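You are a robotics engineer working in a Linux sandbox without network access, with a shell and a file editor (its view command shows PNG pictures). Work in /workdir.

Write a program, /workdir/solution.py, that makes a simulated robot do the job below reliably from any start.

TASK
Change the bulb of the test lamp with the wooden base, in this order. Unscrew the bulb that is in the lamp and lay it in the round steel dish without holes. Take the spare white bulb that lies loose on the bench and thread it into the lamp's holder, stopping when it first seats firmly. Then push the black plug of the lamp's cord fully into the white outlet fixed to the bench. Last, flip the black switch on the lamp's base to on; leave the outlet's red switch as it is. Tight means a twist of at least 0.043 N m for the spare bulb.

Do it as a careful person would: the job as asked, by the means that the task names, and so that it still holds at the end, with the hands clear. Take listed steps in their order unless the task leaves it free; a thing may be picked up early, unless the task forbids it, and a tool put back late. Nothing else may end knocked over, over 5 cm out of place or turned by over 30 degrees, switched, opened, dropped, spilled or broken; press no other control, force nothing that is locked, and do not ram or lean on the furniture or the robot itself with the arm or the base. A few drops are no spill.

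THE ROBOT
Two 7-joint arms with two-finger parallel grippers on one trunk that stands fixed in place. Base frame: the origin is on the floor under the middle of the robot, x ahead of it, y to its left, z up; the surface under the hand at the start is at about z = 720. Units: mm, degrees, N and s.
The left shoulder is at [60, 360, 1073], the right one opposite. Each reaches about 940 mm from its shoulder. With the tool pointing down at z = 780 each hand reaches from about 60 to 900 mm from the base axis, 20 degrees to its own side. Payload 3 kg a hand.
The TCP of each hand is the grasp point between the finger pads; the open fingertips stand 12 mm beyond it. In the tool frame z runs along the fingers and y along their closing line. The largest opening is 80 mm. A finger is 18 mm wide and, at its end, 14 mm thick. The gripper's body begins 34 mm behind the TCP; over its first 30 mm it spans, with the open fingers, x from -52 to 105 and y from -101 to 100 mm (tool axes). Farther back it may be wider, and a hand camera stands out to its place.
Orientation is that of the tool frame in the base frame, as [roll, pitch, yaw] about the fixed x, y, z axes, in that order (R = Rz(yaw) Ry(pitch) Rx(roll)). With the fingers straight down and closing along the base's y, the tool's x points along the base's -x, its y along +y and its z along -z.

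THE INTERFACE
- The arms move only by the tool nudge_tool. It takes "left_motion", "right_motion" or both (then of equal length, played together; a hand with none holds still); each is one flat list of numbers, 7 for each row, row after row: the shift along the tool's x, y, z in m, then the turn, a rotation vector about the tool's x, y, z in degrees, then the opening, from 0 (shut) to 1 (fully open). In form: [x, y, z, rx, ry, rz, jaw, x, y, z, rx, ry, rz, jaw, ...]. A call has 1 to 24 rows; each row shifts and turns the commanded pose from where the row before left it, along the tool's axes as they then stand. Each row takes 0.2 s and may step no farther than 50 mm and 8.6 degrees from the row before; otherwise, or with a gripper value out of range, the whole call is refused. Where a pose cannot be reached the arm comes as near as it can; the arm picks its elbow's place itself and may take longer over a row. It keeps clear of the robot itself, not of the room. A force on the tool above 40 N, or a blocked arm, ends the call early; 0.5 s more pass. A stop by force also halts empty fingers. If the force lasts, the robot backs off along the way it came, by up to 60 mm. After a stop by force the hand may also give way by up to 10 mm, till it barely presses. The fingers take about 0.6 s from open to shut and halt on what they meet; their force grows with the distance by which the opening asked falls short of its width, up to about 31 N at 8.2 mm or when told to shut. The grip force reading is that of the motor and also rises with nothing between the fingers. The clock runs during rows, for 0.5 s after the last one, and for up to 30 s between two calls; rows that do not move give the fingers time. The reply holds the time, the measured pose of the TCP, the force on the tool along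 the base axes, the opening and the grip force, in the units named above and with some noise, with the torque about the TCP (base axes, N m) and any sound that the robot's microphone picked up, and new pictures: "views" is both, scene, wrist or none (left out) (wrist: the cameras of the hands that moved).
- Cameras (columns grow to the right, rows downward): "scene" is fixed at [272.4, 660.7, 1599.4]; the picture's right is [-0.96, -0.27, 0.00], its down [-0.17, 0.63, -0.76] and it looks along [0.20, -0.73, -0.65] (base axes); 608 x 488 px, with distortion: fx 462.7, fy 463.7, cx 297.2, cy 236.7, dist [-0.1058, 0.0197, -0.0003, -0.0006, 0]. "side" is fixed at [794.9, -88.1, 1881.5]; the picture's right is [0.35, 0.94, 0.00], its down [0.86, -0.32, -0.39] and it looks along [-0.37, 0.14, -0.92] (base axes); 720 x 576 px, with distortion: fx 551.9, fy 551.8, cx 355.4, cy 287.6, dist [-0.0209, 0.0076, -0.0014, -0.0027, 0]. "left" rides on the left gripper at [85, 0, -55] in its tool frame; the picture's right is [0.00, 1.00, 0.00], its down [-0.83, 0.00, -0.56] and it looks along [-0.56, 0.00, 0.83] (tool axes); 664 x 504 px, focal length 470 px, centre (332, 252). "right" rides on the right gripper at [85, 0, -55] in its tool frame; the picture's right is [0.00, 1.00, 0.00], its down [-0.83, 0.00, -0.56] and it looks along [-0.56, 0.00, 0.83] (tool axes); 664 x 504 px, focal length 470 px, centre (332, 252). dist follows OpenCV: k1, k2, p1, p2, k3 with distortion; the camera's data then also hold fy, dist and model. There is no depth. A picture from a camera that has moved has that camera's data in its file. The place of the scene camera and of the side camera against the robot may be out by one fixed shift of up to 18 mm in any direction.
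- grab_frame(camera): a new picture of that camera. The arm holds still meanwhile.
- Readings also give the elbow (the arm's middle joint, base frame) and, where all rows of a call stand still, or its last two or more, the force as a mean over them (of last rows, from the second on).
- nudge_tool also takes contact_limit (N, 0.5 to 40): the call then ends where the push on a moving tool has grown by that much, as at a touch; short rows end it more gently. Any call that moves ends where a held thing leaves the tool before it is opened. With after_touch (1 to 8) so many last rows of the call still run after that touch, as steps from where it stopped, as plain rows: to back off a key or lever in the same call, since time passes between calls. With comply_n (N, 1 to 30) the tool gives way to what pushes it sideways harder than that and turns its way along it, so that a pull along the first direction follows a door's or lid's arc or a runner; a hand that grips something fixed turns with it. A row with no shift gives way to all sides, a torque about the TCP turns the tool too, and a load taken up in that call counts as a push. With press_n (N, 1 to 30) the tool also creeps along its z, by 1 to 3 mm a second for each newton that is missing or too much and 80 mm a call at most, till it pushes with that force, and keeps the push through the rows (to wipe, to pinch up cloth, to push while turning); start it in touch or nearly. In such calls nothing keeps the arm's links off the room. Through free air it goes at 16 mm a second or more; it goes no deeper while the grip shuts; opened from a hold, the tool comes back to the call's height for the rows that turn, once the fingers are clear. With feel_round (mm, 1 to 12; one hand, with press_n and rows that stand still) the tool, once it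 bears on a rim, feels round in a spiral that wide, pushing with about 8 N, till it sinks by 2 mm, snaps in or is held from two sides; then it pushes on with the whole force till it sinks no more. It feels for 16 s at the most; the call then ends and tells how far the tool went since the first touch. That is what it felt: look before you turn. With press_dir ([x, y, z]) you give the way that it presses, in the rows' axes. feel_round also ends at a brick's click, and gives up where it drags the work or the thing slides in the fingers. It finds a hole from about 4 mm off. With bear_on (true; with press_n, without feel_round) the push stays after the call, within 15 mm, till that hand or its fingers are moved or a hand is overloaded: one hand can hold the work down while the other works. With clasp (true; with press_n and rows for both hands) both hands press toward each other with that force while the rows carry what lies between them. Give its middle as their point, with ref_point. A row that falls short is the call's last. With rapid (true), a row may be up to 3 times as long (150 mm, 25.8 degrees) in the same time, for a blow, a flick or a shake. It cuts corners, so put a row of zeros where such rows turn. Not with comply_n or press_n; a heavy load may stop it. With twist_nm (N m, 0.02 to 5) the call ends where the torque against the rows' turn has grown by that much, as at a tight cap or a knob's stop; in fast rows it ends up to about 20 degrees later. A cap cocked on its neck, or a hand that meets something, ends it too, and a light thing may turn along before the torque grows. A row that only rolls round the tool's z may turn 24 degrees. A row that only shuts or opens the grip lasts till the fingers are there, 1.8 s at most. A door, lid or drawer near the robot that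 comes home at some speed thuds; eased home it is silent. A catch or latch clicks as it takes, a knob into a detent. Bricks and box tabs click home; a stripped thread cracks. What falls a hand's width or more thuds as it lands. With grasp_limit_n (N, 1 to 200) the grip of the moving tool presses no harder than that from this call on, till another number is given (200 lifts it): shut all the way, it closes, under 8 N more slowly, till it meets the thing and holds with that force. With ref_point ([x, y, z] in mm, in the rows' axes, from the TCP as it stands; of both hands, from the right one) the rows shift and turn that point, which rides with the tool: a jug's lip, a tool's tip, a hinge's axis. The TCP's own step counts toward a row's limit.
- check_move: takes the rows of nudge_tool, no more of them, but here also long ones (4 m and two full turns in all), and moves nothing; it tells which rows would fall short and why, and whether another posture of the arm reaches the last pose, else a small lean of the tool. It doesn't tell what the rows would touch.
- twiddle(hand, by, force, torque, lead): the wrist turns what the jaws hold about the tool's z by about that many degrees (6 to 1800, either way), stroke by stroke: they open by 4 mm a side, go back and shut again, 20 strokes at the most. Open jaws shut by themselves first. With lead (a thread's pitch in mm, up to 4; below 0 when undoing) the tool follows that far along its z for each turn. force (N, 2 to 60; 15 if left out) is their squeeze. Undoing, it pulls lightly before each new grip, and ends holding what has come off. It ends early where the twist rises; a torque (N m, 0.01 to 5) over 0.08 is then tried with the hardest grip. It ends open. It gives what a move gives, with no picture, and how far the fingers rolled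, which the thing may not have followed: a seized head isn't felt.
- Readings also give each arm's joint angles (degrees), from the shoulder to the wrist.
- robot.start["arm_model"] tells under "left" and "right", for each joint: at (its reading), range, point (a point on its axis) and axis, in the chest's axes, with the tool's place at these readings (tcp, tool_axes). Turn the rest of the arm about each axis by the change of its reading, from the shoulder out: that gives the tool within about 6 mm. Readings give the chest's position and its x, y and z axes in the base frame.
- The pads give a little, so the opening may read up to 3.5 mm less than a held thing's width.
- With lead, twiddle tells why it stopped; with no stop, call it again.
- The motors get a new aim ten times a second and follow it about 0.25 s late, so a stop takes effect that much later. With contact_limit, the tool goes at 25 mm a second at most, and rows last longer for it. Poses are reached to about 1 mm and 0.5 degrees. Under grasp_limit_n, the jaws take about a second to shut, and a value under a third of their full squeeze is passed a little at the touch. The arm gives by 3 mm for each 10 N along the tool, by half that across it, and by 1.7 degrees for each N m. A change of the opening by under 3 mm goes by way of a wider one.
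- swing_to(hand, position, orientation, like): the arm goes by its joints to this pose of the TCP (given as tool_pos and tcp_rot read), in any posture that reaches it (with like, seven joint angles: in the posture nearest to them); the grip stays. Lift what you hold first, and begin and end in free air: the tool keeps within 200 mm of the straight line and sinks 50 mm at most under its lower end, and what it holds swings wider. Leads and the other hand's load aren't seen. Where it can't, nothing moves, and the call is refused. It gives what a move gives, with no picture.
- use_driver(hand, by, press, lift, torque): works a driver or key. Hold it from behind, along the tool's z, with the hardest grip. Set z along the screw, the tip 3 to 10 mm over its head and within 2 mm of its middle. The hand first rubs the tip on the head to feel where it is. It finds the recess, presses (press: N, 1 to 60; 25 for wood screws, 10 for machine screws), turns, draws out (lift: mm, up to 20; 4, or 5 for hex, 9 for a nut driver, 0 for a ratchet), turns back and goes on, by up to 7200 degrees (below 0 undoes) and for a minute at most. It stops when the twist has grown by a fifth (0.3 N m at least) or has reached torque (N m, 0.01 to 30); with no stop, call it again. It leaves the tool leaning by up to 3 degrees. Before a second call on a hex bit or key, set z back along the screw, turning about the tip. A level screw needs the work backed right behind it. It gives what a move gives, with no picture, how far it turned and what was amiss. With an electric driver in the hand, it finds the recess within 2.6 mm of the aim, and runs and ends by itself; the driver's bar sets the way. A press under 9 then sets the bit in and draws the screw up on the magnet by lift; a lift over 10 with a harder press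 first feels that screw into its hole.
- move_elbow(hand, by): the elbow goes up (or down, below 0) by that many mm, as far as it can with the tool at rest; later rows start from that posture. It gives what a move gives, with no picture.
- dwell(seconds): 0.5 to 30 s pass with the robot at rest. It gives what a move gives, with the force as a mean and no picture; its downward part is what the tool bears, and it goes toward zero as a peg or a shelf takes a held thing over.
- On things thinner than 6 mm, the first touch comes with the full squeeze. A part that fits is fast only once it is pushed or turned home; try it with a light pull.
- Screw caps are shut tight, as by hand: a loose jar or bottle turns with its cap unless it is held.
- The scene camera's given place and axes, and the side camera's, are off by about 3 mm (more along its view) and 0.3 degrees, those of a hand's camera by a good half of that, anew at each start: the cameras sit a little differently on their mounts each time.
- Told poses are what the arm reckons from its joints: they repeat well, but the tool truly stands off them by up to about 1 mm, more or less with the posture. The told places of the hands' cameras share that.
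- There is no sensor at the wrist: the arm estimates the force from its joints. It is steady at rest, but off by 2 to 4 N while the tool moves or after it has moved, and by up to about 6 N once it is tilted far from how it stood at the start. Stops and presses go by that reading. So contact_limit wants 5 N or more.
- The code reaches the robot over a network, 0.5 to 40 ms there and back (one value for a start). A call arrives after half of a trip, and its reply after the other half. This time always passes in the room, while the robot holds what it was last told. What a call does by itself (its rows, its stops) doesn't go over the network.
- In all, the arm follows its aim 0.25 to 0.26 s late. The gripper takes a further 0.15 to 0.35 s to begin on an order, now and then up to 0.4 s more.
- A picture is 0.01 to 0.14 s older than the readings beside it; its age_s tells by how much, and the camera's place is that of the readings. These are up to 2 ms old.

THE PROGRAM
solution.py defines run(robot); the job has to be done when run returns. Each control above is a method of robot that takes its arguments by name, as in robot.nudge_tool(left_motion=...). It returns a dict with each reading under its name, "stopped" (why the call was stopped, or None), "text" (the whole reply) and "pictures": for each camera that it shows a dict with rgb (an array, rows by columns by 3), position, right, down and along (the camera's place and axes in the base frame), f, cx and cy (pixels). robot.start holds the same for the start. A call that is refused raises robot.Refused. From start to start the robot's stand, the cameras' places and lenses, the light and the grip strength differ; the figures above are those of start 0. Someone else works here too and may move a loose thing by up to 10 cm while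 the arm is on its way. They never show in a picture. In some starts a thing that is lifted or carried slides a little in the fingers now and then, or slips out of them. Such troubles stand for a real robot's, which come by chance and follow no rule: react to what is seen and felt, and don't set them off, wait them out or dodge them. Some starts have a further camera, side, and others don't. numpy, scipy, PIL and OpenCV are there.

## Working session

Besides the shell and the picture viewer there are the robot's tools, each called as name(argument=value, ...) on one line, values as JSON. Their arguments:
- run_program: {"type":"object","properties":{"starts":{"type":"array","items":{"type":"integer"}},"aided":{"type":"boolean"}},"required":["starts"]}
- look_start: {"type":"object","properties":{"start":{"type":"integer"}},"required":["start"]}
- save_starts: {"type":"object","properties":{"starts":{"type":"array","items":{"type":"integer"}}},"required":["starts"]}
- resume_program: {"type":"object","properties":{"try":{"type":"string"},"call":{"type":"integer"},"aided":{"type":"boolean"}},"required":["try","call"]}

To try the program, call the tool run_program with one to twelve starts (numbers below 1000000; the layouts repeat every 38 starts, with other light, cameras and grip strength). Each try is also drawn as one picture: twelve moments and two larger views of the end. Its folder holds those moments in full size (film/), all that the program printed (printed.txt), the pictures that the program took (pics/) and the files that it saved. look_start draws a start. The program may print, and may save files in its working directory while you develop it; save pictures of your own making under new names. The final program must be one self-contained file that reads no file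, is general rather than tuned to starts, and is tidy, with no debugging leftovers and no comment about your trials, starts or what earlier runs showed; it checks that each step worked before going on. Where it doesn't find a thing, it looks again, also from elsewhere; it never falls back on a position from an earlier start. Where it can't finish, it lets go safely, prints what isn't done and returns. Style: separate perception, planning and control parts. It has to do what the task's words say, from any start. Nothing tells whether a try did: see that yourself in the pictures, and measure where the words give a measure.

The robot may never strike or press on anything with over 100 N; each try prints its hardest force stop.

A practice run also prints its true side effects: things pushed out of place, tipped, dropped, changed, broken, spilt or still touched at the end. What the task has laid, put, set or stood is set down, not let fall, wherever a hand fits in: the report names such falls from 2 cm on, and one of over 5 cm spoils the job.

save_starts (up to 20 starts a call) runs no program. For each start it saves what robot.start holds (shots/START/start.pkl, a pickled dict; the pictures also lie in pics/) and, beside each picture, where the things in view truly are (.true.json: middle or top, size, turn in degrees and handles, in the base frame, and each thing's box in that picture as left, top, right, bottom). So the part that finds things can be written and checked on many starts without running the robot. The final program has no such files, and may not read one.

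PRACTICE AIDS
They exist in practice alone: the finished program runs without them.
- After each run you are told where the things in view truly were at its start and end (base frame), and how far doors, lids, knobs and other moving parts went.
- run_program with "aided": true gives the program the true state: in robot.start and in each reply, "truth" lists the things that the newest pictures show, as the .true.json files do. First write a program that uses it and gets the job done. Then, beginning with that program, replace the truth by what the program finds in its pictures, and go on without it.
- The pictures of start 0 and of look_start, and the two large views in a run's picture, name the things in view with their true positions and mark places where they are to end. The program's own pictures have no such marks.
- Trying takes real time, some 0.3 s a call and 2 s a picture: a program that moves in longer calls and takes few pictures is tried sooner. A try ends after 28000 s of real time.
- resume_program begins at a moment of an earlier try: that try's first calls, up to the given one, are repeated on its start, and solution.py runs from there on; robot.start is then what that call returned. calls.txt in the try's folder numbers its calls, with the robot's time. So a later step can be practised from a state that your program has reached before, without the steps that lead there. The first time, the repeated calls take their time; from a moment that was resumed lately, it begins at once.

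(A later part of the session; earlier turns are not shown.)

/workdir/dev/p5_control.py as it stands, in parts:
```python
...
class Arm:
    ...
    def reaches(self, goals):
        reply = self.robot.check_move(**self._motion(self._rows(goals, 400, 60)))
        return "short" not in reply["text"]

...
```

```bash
        self.check_holder("spare bulb")
        if self.holder_is_empty or self.things["spare bulb"].pose.p[2] > self.things["lamp"].pose.p[2] + SEATED_HEIGHT + 1.5:
            raise Trouble("the spare bulb is not down on its seat")

    # The plug

    def shift_plug(self, plug):
        """Lay the plug where the hand has room for the slanted grip."""
        relief, points = self.relief(8, ["plug"]), hand_points(PLUG_WIDTH + 18)
        grips = [plug_grip(plug, pitch, reverse) for pitch in (10, 30, -15) for reverse in (False, True)]
        grip = self.pick(grips, PLUG_WIDTH + 18, ["plug"])
        layouts = [Pose(spot, turn("z", heading)) @ PLUG_KIND.rest
                   for spot in self.bare_spots_near(self.things["outlet"].pose((-130, -90, 0)))[:40]
                   for heading in sorted(range(0, 360, 30), key=lambda heading: abs(wrap(heading - plug.heading)))]
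        for laid in layouts:
            goal = (laid @ plug.inverse() @ grip).at_height(plug_grip(laid, 0).p[2])
            poses = [goal, plug_grip(laid, 45)]
            if relief.is_clear(poses, points) and self.arm.reaches(poses):
                self.grasp_plug(lambda seen: (seen @ plug.inverse() @ grip).at_height(grip.p[2]))
                self.travel(goal.raised(40))
                self.set_down(goal)
                self.things["plug"] = Thing(PLUG_KIND, laid)
                return
        raise Trouble("there is no room to take the plug")

    def grasp_plug(self, grip_on):
        self.arm.open(PLUG_WIDTH + 18)
        expected = self.things["plug"].pose
        plug, _ = self.home_in("plug", lambda _: grip_on(expected).raised(70))
        if flat_distance(plug.pose.p, expected.p) > 8:
            raise Trouble("the plug was moved")
        grip = grip_on(plug.pose)
        self.arm.move(grip.raised(25), step=15)
        self.arm.ease_to(grip)
        self.take("plug", PINS + PLUG_BODY, FULL_GRIP, PLUG_WIDTH)
        self.arm.move(grip.raised(50), step=12)

    def pick_up_plug(self):
        for _ in range(3):
            plug, _ = self.home_in("plug", self.view_of)
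            if self.choose([plug_grip(plug.pose, 45)], PLUG_WIDTH + 18, ["plug"]):
                self.grasp_plug(lambda seen: plug_grip(seen, 45))
                return
            self.shift_plug(plug.pose)
        raise Trouble("there is no room to take the plug")

    def watch_plug(self, view):
        plug = held_plug(view, self.load.grip)
        if plug is None:
            raise Trouble("the plug does not sit in the fingers as it should")
        self.load.grip = view.tool.inverse() @ plug

    def insert_plug(self):
        def home(outlet):
            options = [plugged_in(outlet.pose, facing) @ self.load.grip.inverse() for facing in (0, 180)]
            return self.pick(options, PLUG_WIDTH, ["outlet"])

        for aside in ((0, 0), (0, 0), (1.2, 0), (-1.2, 0), (2.4, 0), (-2.4, 0), (0, 1.2), (0, -1.2)):
            self.watch_plug(self.eye.look())
            outlet, view = self.home_in("outlet", lambda outlet: home(outlet).raised(55))
            self.watch_plug(view)
            goal = home(outlet).shifted(outlet.pose.R @ (*aside, 0))
            self.arm.move(goal.raised(PIN_TIPS[0] + 12), step=8)
            for height in (6, 3, 3, 3, 3):
                view = self.eye.look()
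                self.watch_plug(view)
                goal = home(outlet).shifted(outlet.pose.R @ (*aside, 0))
                wanted = goal.raised(PIN_TIPS[0] + height)
                error = wanted(self.load.grip(PIN_TIPS)) - view.tool(self.load.grip(PIN_TIPS))
                if height == 3 and np.hypot(*error[:2]) < 0.4:
                    break
                self.arm.move(self.arm.pose.shifted(error), step=4)
            self.arm.lean(self.arm.pose.at_height(goal.p[2] + 8), 10)
            if self.arm.pose.p[2] < goal.p[2] + PIN_TIPS[0] - 4:
                self.plug_may_be_in = True
                self.arm.touch(self.arm.pose.at_height(goal.p[2]), 12)
                self.arm.press_down(28)
                self.arm.move(self.arm.pose.raised(1))
                self.release()
                return
            self.arm.move(self.arm.pose.raised(15), step=5)
        raise Trouble("the pins do not go into the outlet")

    def measure_plug_gap(self):
        outlet, view = self.home_in("outlet", lambda outlet: hand(outlet.pose((-35, 0, 105)), outlet.pose.heading, -35))
        return plug_gap(view, outlet.pose)

    def plug_in(self):
        self.pick_up_plug()
        self.insert_plug()
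        gap = self.measure_plug_gap()
        if gap is None or gap > 1.2:
            raise Trouble("the plug is not fully in")
        self.things["plug"] = Thing(PLUG_KIND, plugged_in(self.things["outlet"].pose, 0))

    # The switch

    def switch_on(self):
        def press_on(lamp):
            return self.pick(switch_presses(lamp.pose), but=["lamp", "spare bulb"])

        def before(lamp, distance, height):
            return press_on(lamp).shifted(lamp.pose.R @ (-distance, 0, height))

        lamp, view = self.home_in("lamp", lambda lamp: before(lamp, 50, 50))
        if globe_brightness(view, lamp.pose) < 0.9:
            self.arm.move(before(lamp, 15, 15), step=12)
            self.arm.ease_to(before(lamp, 0, 6))
            self.arm.touch(before(lamp, 0, -8), 9)
            self.arm.move(before(lamp, 10, 15), before(lamp, 50, 50), step=10)
            if globe_brightness(self.eye.look(), lamp.pose) < 0.9:
                raise Trouble("the lamp does not light")
        self.arm.move(self.arm.pose.shifted((-40, 0, 150)))


def carry_out(job, step):
    """Try a step till it works, letting go after each failure. Returns None, or what went wrong last."""
    problem = None
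    for _ in range(ATTEMPTS):
        try:
            step()
            return None
        except (Trouble, job.arm.robot.Refused) as trouble:
            problem = trouble
            print(f"Setback: {trouble}.")
        try:
            job.let_go()
        except (Trouble, job.arm.robot.Refused) as trouble:
            print(f"Setback while letting go: {trouble}.")
    return problem


def run(robot):
    job = Job(robot)
    steps = [
        ("finding the things", job.survey),
        ("laying the old bulb in the dish", job.remove_old_bulb),
        ("threading the spare bulb in", job.fit_spare_bulb),
        ("plugging the lamp in", job.plug_in),
        ("switching the lamp on", job.switch_on),
    ]
    for i, (_, step) in enumerate(steps):
        problem = carry_out(job, step)
        if problem:
            print(f"Stopped, as {problem}. Not done: {', '.join(name for name, _ in steps[i:])}.")
            return
    print("Done: the old bulb lies in the dish, and the lamp is lit.")
E
cat > wrap.py <<'E'


# ---- dev wrapper ----
_run=run
def run(robot):
    import sys,pickle,traceback,time
    np.set_printoptions(precision=1,suppress=True,linewidth=220)
    real=sys.stdout; log=open('log.txt','w',buffering=1)
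    class Tee:
        def write(s,t): real.write(t); log.write(t)
        def flush(s): pass
    sys.stdout=Tee()
    S=dict(n=0,t=0,truth={},job=None,calls=0)
    def L(*a): print('%6.1f c%d'%(S['t'],S['calls']),*a,file=log)
    def fmt(x):
        if isinstance(x,Pose): return 'P%s h%.1f t%.1f'%(x.p,x.heading,x.tilt)
        if isinstance(x,Thing): return fmt(x.pose)
        if isinstance(x,View): return 'v%d'%x.n
        if isinstance(x,(tuple,list)) and len(x)<5: return '('+', '.join(map(fmt,x))+')'
        if isinstance(x,(float,np.floating)): return '%.2f'%x
        if isinstance(x,(str,int,bool,np.bool_)) or x is None: return str(x)
        if isinstance(x,np.ndarray) and x.size<7: return str(x)
        return '_'
    def trace(o,n,enter=False):
        f=o[n] if isinstance(o,dict) else getattr(o,n)
        def g(*a,**k):
            if enter: L('>>',n,*[fmt(x) for x in a[1:]]); HOOK(n,a)
            r=f(*a,**k)
            if not enter: L('  ',n,*[y for y in map(fmt,a) if y!='_' and (y[0]!='P' or not isinstance(o,dict))],k or '','->',fmt(r))
            return r
        if isinstance(o,dict): o[n]=g
        else: setattr(o,n,g)
    G=globals()
    for n in 'recognise follow follow_lamp bulb_in_holder bulb_in_dish held_bulb held_plug plug_gap globe_brightness'.split(): trace(G,n)
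    for n in [n for n in vars(Job) if not n.startswith('_') and n not in('relief','carried','choose','pick','view_of','bare_spots_near','over_lamp','watch_lamp','watch_bulb','watch_plug','travel','lamp_follows') and callable(vars(Job)[n])]: trace(Job,n,True)
    trace(Eye,'calibrate')
    ji=Job.__init__
    def ji2(s,r): ji(s,r); S['job']=s
    Job.__init__=ji2
    class Rb:
        start=robot.start; Refused=robot.Refused
        def nudge_tool(s,**k):
            r=robot.nudge_tool(**k); S['t']=r['clock']; S['calls']+=1
            ex=[x for x in r['text'].split('\n') if not x.startswith(('left_','right_','chest','clock','stopped')) and 'joints allow' not in x]
            L('    mv',sys._getframe(2).f_code.co_name,{a:b for a,b in k.items() if 'motion' not in a and a!='press_dir'} or '',r['right_tool_pos'],r['right_tcp_rot'],'F',r['right_ft_force'],'g',r['right_finger_gap'],(r['stopped'] or '')[:70],ex or '')
            return r
        def check_move(s,**k):
            r=robot.check_move(**k); S['calls']+=1; L('    chk',r['text'][:160].replace('\n',' | ')); return r
        def grab_frame(s,**k):
            r=robot.grab_frame(**k); S['calls']+=1; S['raw']=r
            for t in r.get('truth',[]):
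                if t['name'] in('test lamp','lamp bulb','spare bulb','parts dish','black lamp plug','lamp switch'):
                    v=(t.get('centre',t.get('top')),t.get('yaw',t.get('now')),t.get('tilt'))
                    if S['truth'].get(t['name'])!=v: L('      TRUE',t['name'],*v)
                    S['truth'][t['name']]=v
            return r
        def __getattr__(s,n): return getattr(robot,n)
    lk=Eye.look
    def look(s):
        v=lk(s); S['n']+=1; v.n=S['n']; j=S['job']
        pickle.dump(dict(cam=(v.camera.p,v.camera.R),tool=(v.tool.p,v.tool.R),f=v.focal,c=v.centre,gap=s.arm.gap,white=s.white,offset=s.offset,truth=S['raw'].get('truth'),
            png=cv2.imencode('.png',S['raw']['pictures']['right']['rgb'])[1],things={k:(t.pose.p,t.pose.R) for k,t in j.things.items()},grip=j.load and (j.load.grip.p,j.load.grip.R)),open('v%03d.pkl'%v.n,'wb'))
        return v
    Eye.look=look
    G.update(S=S,L=L,fmt=fmt)
    try: MAIN(Rb())
    except Exception: traceback.print_exc(file=sys.stdout)
    print('t=%.0f pics=%d calls=%d'%(S['t'],S['n'],S['calls']),'offset',S['job'].eye.offset)
    sys.stdout=real
def HOOK(name,args): pass
def MAIN(robot): _run(robot)
E
cat > build.sh <<'E'
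#!/bin/bash
# build.sh final | dev [extra files]
cd /workdir/dev
cat p0_head.py p1_shapes.py p2_core.py p3_find.py p4_plan.py p5_control.py p6_job.py > ../solution.py
if [ "$1" = dev ]; then shift; cat wrap.py "$@" >> ../solution.py; fi
cd .. && python3 -c "import solution" && wc -l solution.py; rm -rf __pycache__
E
cat > x_chk.py <<'E'
def MAIN(robot):
    j=Job(robot); a=j.arm
    for g in [hand((500,-100,900)),hand((659,40,825),0,34),hand((700,-130,835),235,0),hand((1200,0,800)),hand((629,50,773),180,-45),hand((629,-50,773),180,-45)]:
        r=robot.check_move(**a._motion(a._rows([g],400,60))); print({k:v for k,v in r.items() if k!='truth'})
E
chmod +x build.sh; ./build.sh dev x_chk.py
```

```text
1355 solution.py
```

run_program(starts=[0], aided=true)

```text
start 0: the program ran to its end; ended at 0 s after 6 calls; force stops 0; side effects: none; picture: runs/014_start0/film.png
truly, at the start (base frame, mm): test lamp middle [695.0, -130.0, 751.0], turned -90.0 degrees; lamp bulb middle [700.0, -130.0, 812.0], turned -90.0 degrees; parts dish top [480.0, 190.0, 734.0], turned -90.0 degrees; black lamp plug middle [535.0, -59.0, 727.0], turned -150.0 degrees; bench outlet middle [907.0, 19.0, 927.0], turned -90.0 degrees; lamp switch middle [656.0, -130.0, 755.0], turned to -12.0 degrees (shut -12.0, open 12.0)
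truly, at the end (base frame, mm): test lamp middle [695.0, -130.0, 751.0], turned -90.0 degrees; lamp bulb middle [700.0, -130.0, 812.0], turned -90.0 degrees; parts dish top [480.0, 190.0, 734.0], turned -90.0 degrees; black lamp plug middle [535.0, -59.0, 727.0], turned -150.0 degrees; bench outlet middle [907.0, 19.0, 927.0], turned -90.0 degrees; lamp switch middle [656.0, -130.0, 755.0], turned to -12.0 degrees (shut -12.0, open 12.0)
truly, parts that move: lamp switch turns from -12 (shut) to 12 (open) degrees: -12 at the start, -12 to -12 on the way, -12 at the end
{'stopped': None, 'text': 'every row is in reach', 'every row is in reach': '', 'pictures': {}}
{'stopped': None, 'text': 'right hand would fall short: row 2 (row 2: the arm is stretched; short by 34.0 mm and 2.0 degrees; no clear posture reaches the last pose from here; it does with the tool turned by [18.0, -21.0, -12.0] degrees about the base axes)', 'right hand would fall short': 'row 2 (row 2: the arm is stretched; short by 34.0 mm and 2.0 degrees; no clear posture reaches the last pose from here; it does with the tool turned by [18.0, -21.0, -12.0] degrees about the base axes)', 'pictures': {}}
{'stopped': None, 'text': 'every row is in reach', 'every row is in reach': '', 'pictures': {}}
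{'stopped': None, 'text': 'right hand would fall short: row 2, 3 (row 2: the arm is stretched; short by 197.0 mm and 0.0 degrees; no clear posture reaches the last pose from here)', 'right hand would fall short': 'row 2, 3 (row 2: the arm is stretched; short by 197.0 mm and 0.0 degrees; no clear posture reaches the last pose from here)', 'pictures': {}}
{'stopped': None, 'text': 'right hand would fall short: row 4 (row 4: the arm is stretched; short by 38.0 mm and 11.0 degrees; no clear posture reaches the last pose from here; it does with the tool turned by [15.0, -21.0, -15.0] degrees about the base axes)', 'right hand would fall short': 'row 4 (row 4: the arm is stretched; short by 38.0 mm and 11.0 degrees; no clear posture reaches the last pose from here; it does with the tool turned by [15.0, -21.0, -15.0] degrees about the base axes)', 'pictures': {}}
{'stopped': None, 'text': 'every row is in reach', 'every row is in reach': '', 'pictures': {}}
t=0 pics=0 calls=6 offset [0. 0. 0.]
```

```bash
cd /workdir/dev && sed -i 's|return "short" not in reply|return "fall short" not in reply|' p5_control.py && ./build.sh dev
```

```text
1351 solution.py
```

run_program(starts=[0,1,2], aided=true)

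```text
start 0: the program ran to its end; ended at 261 s after 275 calls; force stops 0; side effects: none; picture: runs/015_start0/film.png
truly, at the start (base frame, mm): test lamp middle [695.0, -130.0, 751.0], turned -90.0 degrees; lamp bulb middle [700.0, -130.0, 812.0], turned -90.0 degrees; parts dish top [480.0, 190.0, 734.0], turned -90.0 degrees; black lamp plug middle [535.0, -59.0, 727.0], turned -150.0 degrees; bench outlet middle [907.0, 19.0, 927.0], turned -90.0 degrees; lamp switch middle [656.0, -130.0, 755.0], turned to -12.0 degrees (shut -12.0, open 12.0)
truly, at the end (base frame, mm): test lamp middle [696.0, -131.0, 751.0], turned -100.0 degrees; lamp bulb middle [476.0, 193.0, 758.0], turned -97.0 degrees; parts dish top [480.0, 190.0, 734.0], turned -90.0 degrees; black lamp plug middle [620.0, 50.0, 766.0], turned -90.0 degrees; bench outlet middle [907.0, 19.0, 927.0], turned -90.0 degrees; lamp switch middle [659.0, -125.0, 755.0], turned to 12.0 degrees (shut -12.0, open 12.0); spare bulb middle [700.0, -132.0, 812.0], turned 78.0 degrees; lamp cord middle [571.0, -136.0, 747.0]; outlet switch middle [621.0, -2.0, 759.0], turned to 12.0 degrees (shut -12.0, open 12.0); insulating tape roll middle [340.0, -250.0, 729.0], turned -90.0 degrees; kitchen scale tare button middle [684.0, -395.0, 739.0], slid to -0.0 (shut 0.0, open 2.0); kitchen scale middle [770.0, -340.0, 729.0], turned -90.0 degrees; steel parts dish middle [480.0, 190.0, 741.0], turned -90.0 degrees
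truly, parts that move: lamp switch turns from -12 (shut) to 12 (open) degrees: -12 at the start, -12 to 12 on the way, 12 at the end; outlet switch turns from -12 (shut) to 12 (open) degrees: 12 at the start, 12 to 12 on the way, 12 at the end; kitchen scale tare button slides from 0 (shut) to 2 (open) mm: -0 at the start, -0 to -0 on the way, -0 at the end; black-plug drawer slides from 0 (shut) to 117 (open) mm: 0 at the start, 0 to 0 on the way, 0 at the end; blue-plug drawer slides from 0 (shut) to 117 (open) mm: 0 at the start, 0 to 0 on the way, 0 at the end; grey-plug drawer slides from 0 (shut) to 117 (open) mm: 0 at the start, 0 to 0 on the way, 0 at the end; passed-goods drawer slides from 0 (shut) to 117 (open) mm: 0 at the start, 0 to 0 on the way, 0 at the end; green-plug drawer slides from 0 (shut) to 117 (open) mm: 0 at the start, 0 to 0 on the way, 0 at the end
Setback: the bulb is not in the holder.
Done: the old bulb lies in the dish, and the lamp is lit.
t=261 pics=100 calls=275 offset [ 0.2  0.3 -1.7]

start 1: the program ran to its end; ended at 262 s after 262 calls; force stops 0; side effects: none; picture: runs/015_start1/film.png
truly, at the start (base frame, mm): test lamp middle [695.0, -230.0, 751.0], turned -90.0 degrees; lamp bulb middle [700.0, -230.0, 812.0], turned -90.0 degrees; parts dish top [480.0, 90.0, 734.0], turned -90.0 degrees; black lamp plug middle [535.0, -159.0, 727.0], turned -150.0 degrees; bench outlet middle [907.0, -81.0, 927.0], turned -90.0 degrees; lamp switch middle [656.0, -230.0, 755.0], turned to -12.0 degrees (shut -12.0, open 12.0)
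truly, at the end (base frame, mm): test lamp middle [691.0, -231.0, 751.0], turned -105.0 degrees; lamp bulb middle [477.0, 94.0, 758.0], turned -94.0 degrees; parts dish top [480.0, 90.0, 734.0], turned -90.0 degrees; black lamp plug middle [620.0, -50.0, 766.0], turned -90.0 degrees; bench outlet middle [907.0, -81.0, 927.0], turned -90.0 degrees; lamp switch middle [654.0, -221.0, 755.0], turned to 12.0 degrees (shut -12.0, open 12.0); spare bulb middle [695.0, -232.0, 812.0], turned 74.0 degrees; lamp cord middle [563.0, -231.0, 747.0]; outlet switch middle [621.0, -102.0, 759.0], turned to 12.0 degrees (shut -12.0, open 12.0); insulating tape roll middle [340.0, -350.0, 729.0], turned -90.0 degrees; kitchen scale tare button middle [684.0, -495.0, 739.0], slid to -0.0 (shut 0.0, open 2.0); kitchen scale middle [770.0, -440.0, 729.0], turned -90.0 degrees; steel parts dish middle [480.0, 90.0, 741.0], turned -90.0 degrees
truly, parts that move: lamp switch turns from -12 (shut) to 12 (open) degrees: -12 at the start, -12 to 12 on the way, 12 at the end; outlet switch turns from -12 (shut) to 12 (open) degrees: 12 at the start, 12 to 12 on the way, 12 at the end; kitchen scale tare button slides from 0 (shut) to 2 (open) mm: -0 at the start, -0 to -0 on the way, -0 at the end; black-plug drawer slides from 0 (shut) to 117 (open) mm: 0 at the start, 0 to 0 on the way, 0 at the end; blue-plug drawer slides from 0 (shut) to 117 (open) mm: 0 at the start, 0 to 0 on the way, 0 at the end; grey-plug drawer slides from 0 (shut) to 117 (open) mm: 0 at the start, 0 to 0 on the way, 0 at the end; passed-goods drawer slides from 0 (shut) to 117 (open) mm: 0 at the start, 0 to 0 on the way, 0 at the end; green-plug drawer slides from 0 (shut) to 117 (open) mm: 0 at the start, 0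 to 0 on the way, 0 at the end
Setback: the bulb is not in the holder.
Done: the old bulb lies in the dish, and the lamp is lit.
t=262 pics=96 calls=262 offset [ 0.8 -0.6  0.6]

start 2: the program ran to its end; ended at 235 s after 265 calls; force stops 0; side effects: none; picture: runs/015_start2/film.png
truly, at the start (base frame, mm): test lamp middle [695.0, -180.0, 751.0], turned -90.0 degrees; lamp bulb middle [700.0, -180.0, 812.0], turned -90.0 degrees; parts dish top [480.0, 140.0, 734.0], turned -90.0 degrees; black lamp plug middle [535.0, -109.0, 727.0], turned -150.0 degrees; bench outlet middle [907.0, -31.0, 927.0], turned -90.0 degrees; lamp switch middle [656.0, -180.0, 755.0], turned to -12.0 degrees (shut -12.0, open 12.0)
truly, at the end (base frame, mm): test lamp middle [695.0, -182.0, 751.0], turned -107.0 degrees; lamp bulb middle [477.0, 144.0, 758.0], turned -98.0 degrees; parts dish top [480.0, 140.0, 734.0], turned -90.0 degrees; black lamp plug middle [620.0, 0.0, 766.0], turned -90.0 degrees; bench outlet middle [907.0, -31.0, 927.0], turned -90.0 degrees; lamp switch middle [659.0, -171.0, 755.0], turned to 12.0 degrees (shut -12.0, open 12.0); spare bulb middle [700.0, -184.0, 812.0], turned 73.0 degrees; lamp cord middle [564.0, -180.0, 747.0]; outlet switch middle [621.0, -52.0, 759.0], turned to 12.0 degrees (shut -12.0, open 12.0); insulating tape roll middle [340.0, -300.0, 729.0], turned -90.0 degrees; kitchen scale tare button middle [684.0, -445.0, 739.0], slid to -0.0 (shut 0.0, open 2.0); kitchen scale middle [770.0, -390.0, 729.0], turned -90.0 degrees; steel parts dish middle [480.0, 140.0, 741.0], turned -90.0 degrees
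truly, parts that move: lamp switch turns from -12 (shut) to 12 (open) degrees: -12 at the start, -12 to 12 on the way, 12 at the end; outlet switch turns from -12 (shut) to 12 (open) degrees: 12 at the start, 12 to 12 on the way, 12 at the end; kitchen scale tare button slides from 0 (shut) to 2 (open) mm: -0 at the start, -0 to -0 on the way, -0 at the end; black-plug drawer slides from 0 (shut) to 117 (open) mm: 0 at the start, 0 to 0 on the way, 0 at the end; blue-plug drawer slides from 0 (shut) to 117 (open) mm: 0 at the start, 0 to 0 on the way, 0 at the end; grey-plug drawer slides from 0 (shut) to 117 (open) mm: 0 at the start, 0 to 0 on the way, 0 at the end; passed-goods drawer slides from 0 (shut) to 117 (open) mm: 0 at the start, 0 to 0 on the way, 0 at the end; green-plug drawer slides from 0 (shut) to 117 (open) mm: 0 at the start, 0 to 0 on the way, 0 at the end
Done: the old bulb lies in the dish, and the lamp is lit.
t=236 pics=97 calls=265 offset [-0.5 -0.1 -1.6]
```

```bash
cd /workdir && grep -B7 Setback runs/015_start[01]/log.txt | cut -c16-200; sed -n '/>> put_into_holder/,/>> plug_in/p' runs/015_start2/log.txt | grep -v chk | sed -e 's/\.0\b//g' -e 's/  */ /g' | cut -c1-130 | grep -v "TRUE lamp switch" | awk 'NR<60 || NR>125'
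```

```text
/log.txt- 164.6 c159 >> grip_in_holder spare bulb 155.00
/log.txt- 167.0 c160     mv roll  [700.2, -132.2, 832.7] [179.3, 0.4, -24.6] F [1.5, 1.4, 0.7] g 79.7  
/log.txt- 167.0 c161    follow_lamp v62 None 0.00  -> P[ 699.4 -134.4  720. ] h0.8 t0.1
/log.txt- 167.0 c161    bulb_in_holder v62  -> P[ 699.3 -134.7  833.1] h-0.0 t0.1
/log.txt- 167.8 c162     mv move  [700.4, -132.5, 834.0] [179.5, 0.4, -25.1] F [2.2, 0.3, -0.9] g 79.7  
/log.txt- 167.8 c163    follow_lamp v63 None 0.00  -> P[ 699.6 -134.6  720. ] h0.9 t0.1
/log.txt- 167.8 c163    bulb_in_holder v63  -> None
/log.txt:Setback: the bulb is not in the holder.

/log.txt- 165.0 c157       TRUE spare bulb [699.0, -232.0, 814.0] -114.0 0
/log.txt- 165.0 c157    follow_lamp v61 None -24  -> P[ 699.1 -231.4  720.5] h-0.6 t0.1
/log.txt- 167.1 c158     mv open  [699.7, -232.8, 834.2] [-179.9, -0.6, 143.1] F [-1.4, -1.2, -0.8] g 80.0  
/log.txt- 167.1 c158 >> grip_in_holder spare bulb 155.00
/log.txt- 169.6 c159     mv roll  [699.5, -230.7, 832.7] [179.9, 0.4, -24.7] F [-1.6, -0.4, -1.5] g 80.0  
/log.txt- 169.6 c160    follow_lamp v62 None 0.00  -> P[ 699.1 -231.5  719.7] h-0.7 t0.1
/log.txt- 169.6 c160    bulb_in_holder v62  -> None
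/log.txt:Setback: the bulb is not in the holder.
 110.8 c90 >> put_into_holder
 110.8 c90 >> home_in lamp _
 113.6 c91 mv move [705.8, -184.8, 881] [-179.2, 0.1, -134.8] F [0.5, -0.6, 0.8] g 57.8 
 113.6 c92 TRUE spare bulb [705, -185, 862] -90 0
 113.6 c92 follow v31 (_, _, _) -> P[ 705.4 -185.6 720. ] h-0.1 t0.1
 113.6 c92 >> line_up_with_holder (0, 0)
 113.6 c93 TRUE spare bulb [705, -185, 861] -90 0
 113.6 c93 held_bulb v32 -> P[ 706.3 -185.7 881.1] h0.3 t0.3
 113.6 c93 follow_lamp v32 0.00 -> P[ 705.4 -185.6 720. ] h-0.1 t0.1
 115.1 c94 mv move [704.5, -184.8, 863.1] [-178.6, 0.3, -134.8] F [-0.2, 0.1, 1.2] g 57.8 
 115.1 c95 TRUE spare bulb [704, -185, 844] -90 0
 115.1 c95 held_bulb v33 -> P[ 705.6 -185.4 863.3] h0.2 t0.2
 115.1 c95 follow_lamp v33 0.00 -> P[ 705.6 -185.4 719.9] h-0.1 t0.2
 116 c96 mv move [704.6, -184.9, 856.5] [-178.6, 0.3, -134.8] F [0, -0.1, 1.5] g 57.8 
 116 c97 TRUE spare bulb [704, -185, 837] -90 0
 116 c97 held_bulb v34 -> P[ 705.6 -185.6 856.8] h0.3 t0.2
 116 c97 follow_lamp v34 0.00 -> P[ 705.6 -185.4 720. ] h-0.1 t0.2
 116.8 c98 mv move [704.9, -184, 853.8] [-179.1, 0.1, -134.8] F [0.1, -1.1, 0.8] g 57.8 
 116.8 c99 TRUE spare bulb [704, -184, 834] -90 0
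 116.8 c99 held_bulb v35 -> P[ 705.9 -184.8 853.9] h0.2 t0.4
 116.8 c99 follow_lamp v35 0.00 -> P[ 705.4 -185.5 719.9] h-0.1 t0.2
 117.6 c100 mv move [704.4, -184.8, 853.5] [-179.1, 0.1, -134.8] F [-0.1, -0.5, 0.7] g 57.8 
 117.6 c101 TRUE spare bulb [704, -185, 834] -90 0
 117.6 c101 held_bulb v36 -> P[ 705.2 -185.4 853.9] h0.2 t0.3
 117.6 c101 follow_lamp v36 0.00 -> P[ 705.3 -185.4 720.2] h-0.1 t0.2
 118.4 c102 mv move [704.5, -184.7, 853.5] [-179.1, 0.1, -134.8] F [0, -0.5, 0.6] g 57.8 
 118.4 c103 held_bulb v37 -> P[ 705.2 -185.4 853.9] h0.2 t0.3
 118.4 c103 follow_lamp v37 0.00 -> P[ 705.3 -185.4 720.2] h-0.1 t0.2
 119.2 c104 mv move [705.3, -185.1, 854.8] [-179.1, 0.1, -134.8] F [-0.5, -0.7, 0.3] g 57.8 
 119.2 c105 TRUE spare bulb [705, -186, 835] -90 0
 119.2 c105 held_bulb v38 -> P[ 706.3 -185.8 854.5] h0.2 t0.3
 119.2 c105 follow_lamp v38 0.00 -> P[ 705.5 -185.3 719.8] h-0.1 t0.2
 120 c106 mv move [704.8, -183.9, 853.6] [-179.1, 0.1, -134.8] F [-0.4, -1.4, 0.1] g 57.8 
 121.5 c107 mv touch {'contact_limit': 5} [705.1, -183.7, 844.8] [-179.1, 0.1, -134.8] F [-0.5, 0.1, 0.5] g 57.8 
 123.2 c108 mv touch {'contact_limit': 5} [705.3, -183.7, 837.3] [-179, 0.1, -134.8] F [-1.9, 0.3, 0.9] g 57.8 stopped in row 6 (r
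 124.3 c109 mv touch {'contact_limit': 5} [705.1, -183.7, 837.1] [-178.9, 0.1, -134.8] F [-1.9, 0.2, 1.2] g 57.8 stopped in row 3 
 124.3 c110 TRUE test lamp [700, -184, 751] -90 0
 124.3 c110 TRUE spare bulb [705, -184, 817] -90 0
 124.3 c110 held_bulb v39 -> P[ 706.3 -184.4 837.2] h0.2 t0.2
 124.3 c110 follow_lamp v39 0.00 -> P[ 705.9 -184.7 720.2] h-0.5 t0.2
 125.5 c111 mv open [705.1, -183.7, 837.1] [-178.9, 0.1, -134.8] F [-1.1, 0.4, 1] g 79.8 
 125.5 c111 >> screw_in
 125.5 c111 >> grip_in_holder spare bulb 155.00
 127 c112 mv roll [706.1, -184.4, 837.2] [179.8, -0.9, -24.5] F [-0.5, 0.8, 0.1] g 79.8 
 127 c113 follow_lamp v40 None 0.00 -> P[ 705.9 -184.9 719.5] h-0.6 t0.2
 127 c113 bulb_in_holder v40 -> P[ 705.9 -184.6 836.7] h-0 t0.1
 127.8 c114 mv move [703.1, -183.3, 837.4] [179.9, -0.8, -25.1] F [0.3, 0.3, 0.4] g 79.8 
 127.8 c115 follow_lamp v41 None 0.00 -> P[ 705.8 -184.7 719.7] h-0.5 t0.2
 127.8 c115 bulb_in_holder v41 -> P[ 705.8 -184.4 836.8] h0 t0
 128.6 c116 mv move [703.6, -183.7, 838.5] [179.9, -0.8, -25.1] F [-0.3, 0.2, 0.3] g 79.8 
 128.6 c117 follow_lamp v42 None 0.00 -> P[ 705.9 -184.9 719.8] h-0.5 t0.2
 128.6 c117 bulb_in_holder v42 -> P[ 705.8 -184.5 837. ] h-0 t0.1
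 130.5 c118 mv close {'grasp_limit_n': 18} [703.5, -183.8, 838.4] [180, -0.8, -25.1] F [-0.1, 0.1, 0.6] g 57.5 
 131.2 c119 mv move [703.5, -183.8, 838.4] [180, -0.8, -25.1] F [-0.5, 0, 2.9] g 57.5 
 131.2 c120 follow_lamp v43 None -15 -> P[ 705.9 -184.9 719.9] h-0.5 t0.2
 132.4 c121 mv roll [703.7, -183.5, 838.1] [180, -1, -49.2] F [0.4, 0.3, 2.9] g 57.5 
 132.4 c122 TRUE spare bulb [705, -184, 817] -114 0
 132.4 c122 follow_lamp v44 None -24 -> P[ 705.8 -184.6 719.7] h-0.4 t0.2
 133.7 c123 mv roll [703.6, -183.5, 838] [-179.7, -0.7, -73.4] F [1, -0.7, 4.5] g 57.5 
 158.9 c163 TRUE test lamp [696, -185, 751] -93 0
 158.9 c163 TRUE spare bulb [701, -185, 814] -90 0
 158.9 c163 follow_lamp v63 None -24 -> P[ 702.5 -185.3 720.2] h-3.3 t0.2
 160.1 c164 mv roll [702, -185.3, 833.6] [180, 1, 143] F [0.1, -2.9, 6.1] g 57.2 
 160.1 c165 TRUE test lamp [696, -184, 751] -93 0
 160.1 c165 TRUE spare bulb [701, -185, 814] -114 0
 160.1 c165 follow_lamp v64 None -24 -> P[ 702.7 -185.1 720.1] h-3.2 t0.2
 161.6 c166 mv open [701.9, -185.4, 833.4] [-180, 1, 143.2] F [0.4, 0, 0.9] g 80 
 161.6 c166 >> grip_in_holder spare bulb 155.00
 163.9 c167 mv roll [701.5, -182.8, 832] [179.9, -1.1, -24.5] F [1, -0.2, -0.2] g 80 
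 163.9 c168 follow_lamp v65 None 0.00 -> P[ 702.7 -184.8 719.8] h-3.3 t0.2
 163.9 c168 bulb_in_holder v65 -> P[ 702.4 -184.5 832.9] h-0 t0.1
 164.7 c169 mv move [700.4, -184.1, 834.2] [-180, -1.1, -25.1] F [1, -0.2, -0.3] g 80 
 164.7 c170 follow_lamp v66 None 0.00 -> P[ 702.6 -185.2 719.8] h-3.2 t0.2
 164.7 c170 bulb_in_holder v66 -> P[ 702.5 -184.9 833.1] h-0 t0.1
 166.7 c171 mv close {'grasp_limit_n': 18} [700.3, -184.2, 834] [-180, -1.1, -25.1] F [1, -0.2, 0] g 58.8 
 167.4 c172 mv move [700.3, -184.2, 834] [-180, -1.1, -25.1] F [0.4, -0.3, 2] g 58.8 
 167.4 c173 follow_lamp v67 None -15 -> P[ 702.7 -185.1 719.8] h-3.2 t0.2
 168.6 c174 mv roll [700.4, -184.2, 833.8] [-179.9, -0.9, -49.2] F [0.9, 0.5, 3.2] g 58.8 
 168.6 c175 TRUE spare bulb [701, -185, 813] -138 0
 168.6 c175 follow_lamp v68 None -24 -> P[ 702.5 -185. 719.9] h-3.1 t0.2
 169.8 c176 mv roll [700.5, -184.4, 833.8] [-179.6, -0.7, -73.2] F [0.9, 0.8, 3] g 58.8 
 169.8 c177 TRUE test lamp [696, -185, 751] -94 0
 169.8 c177 TRUE spare bulb [701, -185, 813] -162 0
 169.8 c177 follow_lamp v69 None -24 -> P[ 702.9 -185.9 720.1] h-3.6 t0.2
 170.5 c178 mv roll [700.6, -184.6, 833.8] [-179.5, -0.5, -81] F [1.1, -0.3, 3.3] g 58.8 
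 170.5 c179 TRUE test lamp [697, -185, 751] -94 0
 170.5 c179 TRUE spare bulb [701, -185, 813] -170 0
 170.5 c179 follow_lamp v70 None -8 -> P[ 703.1 -185.9 719.9] h-3.8 t0.2
 171.3 c180 mv roll [700.5, -184.6, 833.8] [-179.4, -0.4, -89] F [-0.5, -0.6, 4.5] g 58.8 
 171.3 c181 TRUE spare bulb [701, -185, 813] -178 1
 171.3 c181 follow_lamp v71 None -8 -> P[ 703. -186. 720.1] h-3.8 t0.2
 172.1 c182 mv roll [700.6, -184.6, 833.7] [-179.3, -0.3, -97] F [0, -0.6, 4.2] g 58.8 
 172.1 c183 TRUE test lamp [696, -185, 751] -94 0
 172.1 c183 TRUE spare bulb [701, -185, 813] 174 1
 172.1 c183 follow_lamp v72 None -8 -> P[ 703. -186.1 720.4] h-3.9 t0.3
 172.8 c184 mv roll [700.9, -184.5, 833.6] [-179.4, -0.1, -105.3] F [0, -0.4, 3.5] g 58.8 
 172.8 c185 TRUE test lamp [697, -185, 751] -94 0
 172.8 c185 TRUE spare bulb [701, -185, 813] 165 0
 172.8 c185 follow_lamp v73 None -8 -> P[ 703. -186.1 720.4] h-4 t0.3
 173.6 c186 mv roll [701, -184.6, 833.5] [-179.4, -0.1, -113.1] F [0.6, 0.4, 2.7] g 58.8 
 173.6 c187 TRUE spare bulb [701, -185, 813] 158 0
 173.6 c187 follow_lamp v74 None -8 -> P[ 702.9 -186. 720.4] h-3.9 t0.3
 174.4 c188 mv roll [701.1, -184.6, 833.4] [-179.4, -0.1, -121.1] F [1, 0.5, 3.8] g 58.8 
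 174.4 c189 TRUE spare bulb [701, -185, 813] 150 0
 174.4 c189 follow_lamp v75 None -8 -> P[ 702.9 -186. 720.2] h-3.9 t0.3
 175.1 c190 mv roll [700.9, -184.7, 833.5] [-179.3, 0.1, -129] F [0.4, -0.4, 3.8] g 58.8 
 175.1 c191 TRUE test lamp [696, -185, 752] -94 1
 175.1 c191 TRUE spare bulb [701, -185, 813] 142 1
 175.1 c191 follow_lamp v76 None -8 -> P[ 702.9 -186.3 720.4] h-3.9 t0.3
 175.9 c192 mv roll [701.8, -185, 833.1] [-179.6, 0.5, -137.1] F [0.4, 0.3, 4.3] g 58.8 
 175.9 c193 TRUE test lamp [697, -185, 751] -94 0
 175.9 c193 TRUE spare bulb [701, -186, 813] 134 0
 175.9 c193 follow_lamp v77 None -8 -> P[ 702.9 -186. 720.2] h-4.1 t0.3
 176.7 c194 mv roll [701, -185.4, 833.1] [-179.5, 0.6, -145] F [1, -0.8, 3.6] g 58.8 
 176.7 c195 TRUE test lamp [696, -186, 751] -95 0
 176.7 c195 TRUE spare bulb [701, -186, 813] 126 0
 176.7 c195 follow_lamp v78 None -8 -> P[ 702.1 -186.6 720. ] h-4.7 t0.3
 177.7 c196 mv roll [700.5, -184.9, 832.8] [-179.6, 0.7, -153.1] F [0.2, -0.4, 3.3] g 58.8 
 177.7 c197 TRUE test lamp [695, -185, 751] -95 0
 177.7 c197 TRUE spare bulb [700, -185, 812] 118 0
 177.7 c197 follow_lamp v79 None -8 -> P[ 701.3 -185.9 719.9] h-5.2 t0.3
 178.5 c198 mv roll [700.6, -184.7, 832.8] [-179.5, 0.6, -160.9] F [-0.3, -1.6, 3.9] g 58.8 
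 178.5 c199 TRUE spare bulb [700, -185, 812] 110 0
 178.5 c199 follow_lamp v80 None -8 -> P[ 701.4 -185.7 720.3] h-5.2 t0.3
 179.2 c200 mv roll [700.8, -184.7, 832.5] [-179.6, 0.8, -169] F [-1.9, -2.5, 4.1] g 58.8 
 179.2 c201 TRUE test lamp [695, -184, 751] -95 0
 179.2 c201 TRUE spare bulb [700, -185, 812] 102 0
 179.2 c201 follow_lamp v81 None -8 -> P[ 701.6 -185.5 720. ] h-5.4 t0.2
 180 c202 mv roll [700.8, -184.9, 832.5] [-179.6, 0.9, -177] F [0.2, -0.7, 3.7] g 58.8 
 180 c203 TRUE spare bulb [700, -185, 812] 94 0
 180 c203 follow_lamp v82 None -8 -> P[ 701.7 -185.4 720.2] h-5.3 t0.2
 180.8 c204 mv roll [700.8, -184.7, 832.4] [-179.7, 0.9, 175.1] F [0.3, -1, 3] g 58.8 
 180.8 c205 TRUE test lamp [695, -184, 751] -96 0
 180.8 c205 TRUE spare bulb [700, -185, 812] 86 0
 180.8 c205 follow_lamp v83 None -8 -> P[ 701.5 -185.1 720.2] h-5.7 t0.2
 181.6 c206 mv roll [700.7, -184.2, 832.4] [-179.7, 0.9, 167.2] F [-1.1, -0.5, 3.4] g 58.8 
 181.6 c207 TRUE test lamp [695, -183, 751] -102 0
 181.6 c207 TRUE spare bulb [700, -184, 812] 78 0
 181.6 c207 follow_lamp v84 None -8 -> P[ 701.4 -184.6 720.3] h-12.1 t0.2
 183 c208 mv roll {'press_n': 4} [701.2, -183.8, 832.5] [-179.7, 1, 162.2] F [-1.6, -0.8, 8.2] g 58.8 
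 183 c209 TRUE test lamp [696, -182, 751] -107 0
 183 c209 TRUE spare bulb [700, -184, 812] 73 0
 183 c209 follow_lamp v85 None -5 -> P[ 701.7 -184.4 720.1] h-17.1 t0.2
 183 c209 >> release
 184.6 c210 mv open [701.1, -183.7, 832.4] [-179.6, 1, 162] F [-0.5, -0.4, 0] g 72.8 
 186.1 c211 mv move [700, -183.9, 881.1] [-179.6, 1, 162] F [0.4, 0, -0.4] g 72.8 
 187 c212 mv open [699.9, -183.9, 880.9] [-179.6, 1, 162] F [0.3, 0, 0] g 79.8 
 187 c212 >> check_holder spare bulb
 187 c212 >> home_in lamp _
 189.7 c213 mv move [701.9, -184.5, 894.9] [179.9, 0.2, -135.1] F [-0.3, -1.4, 0] g 79.8 
 189.7 c214 follow v86 (_, _, _) -> P[ 701.9 -184.2 720.2] h-17.3 t0.2
 189.7 c214 bulb_in_holder v86 -> P[ 701.8 -184.1 831.8] h-0 t0.1
 189.7 c214 >> plug_in
```

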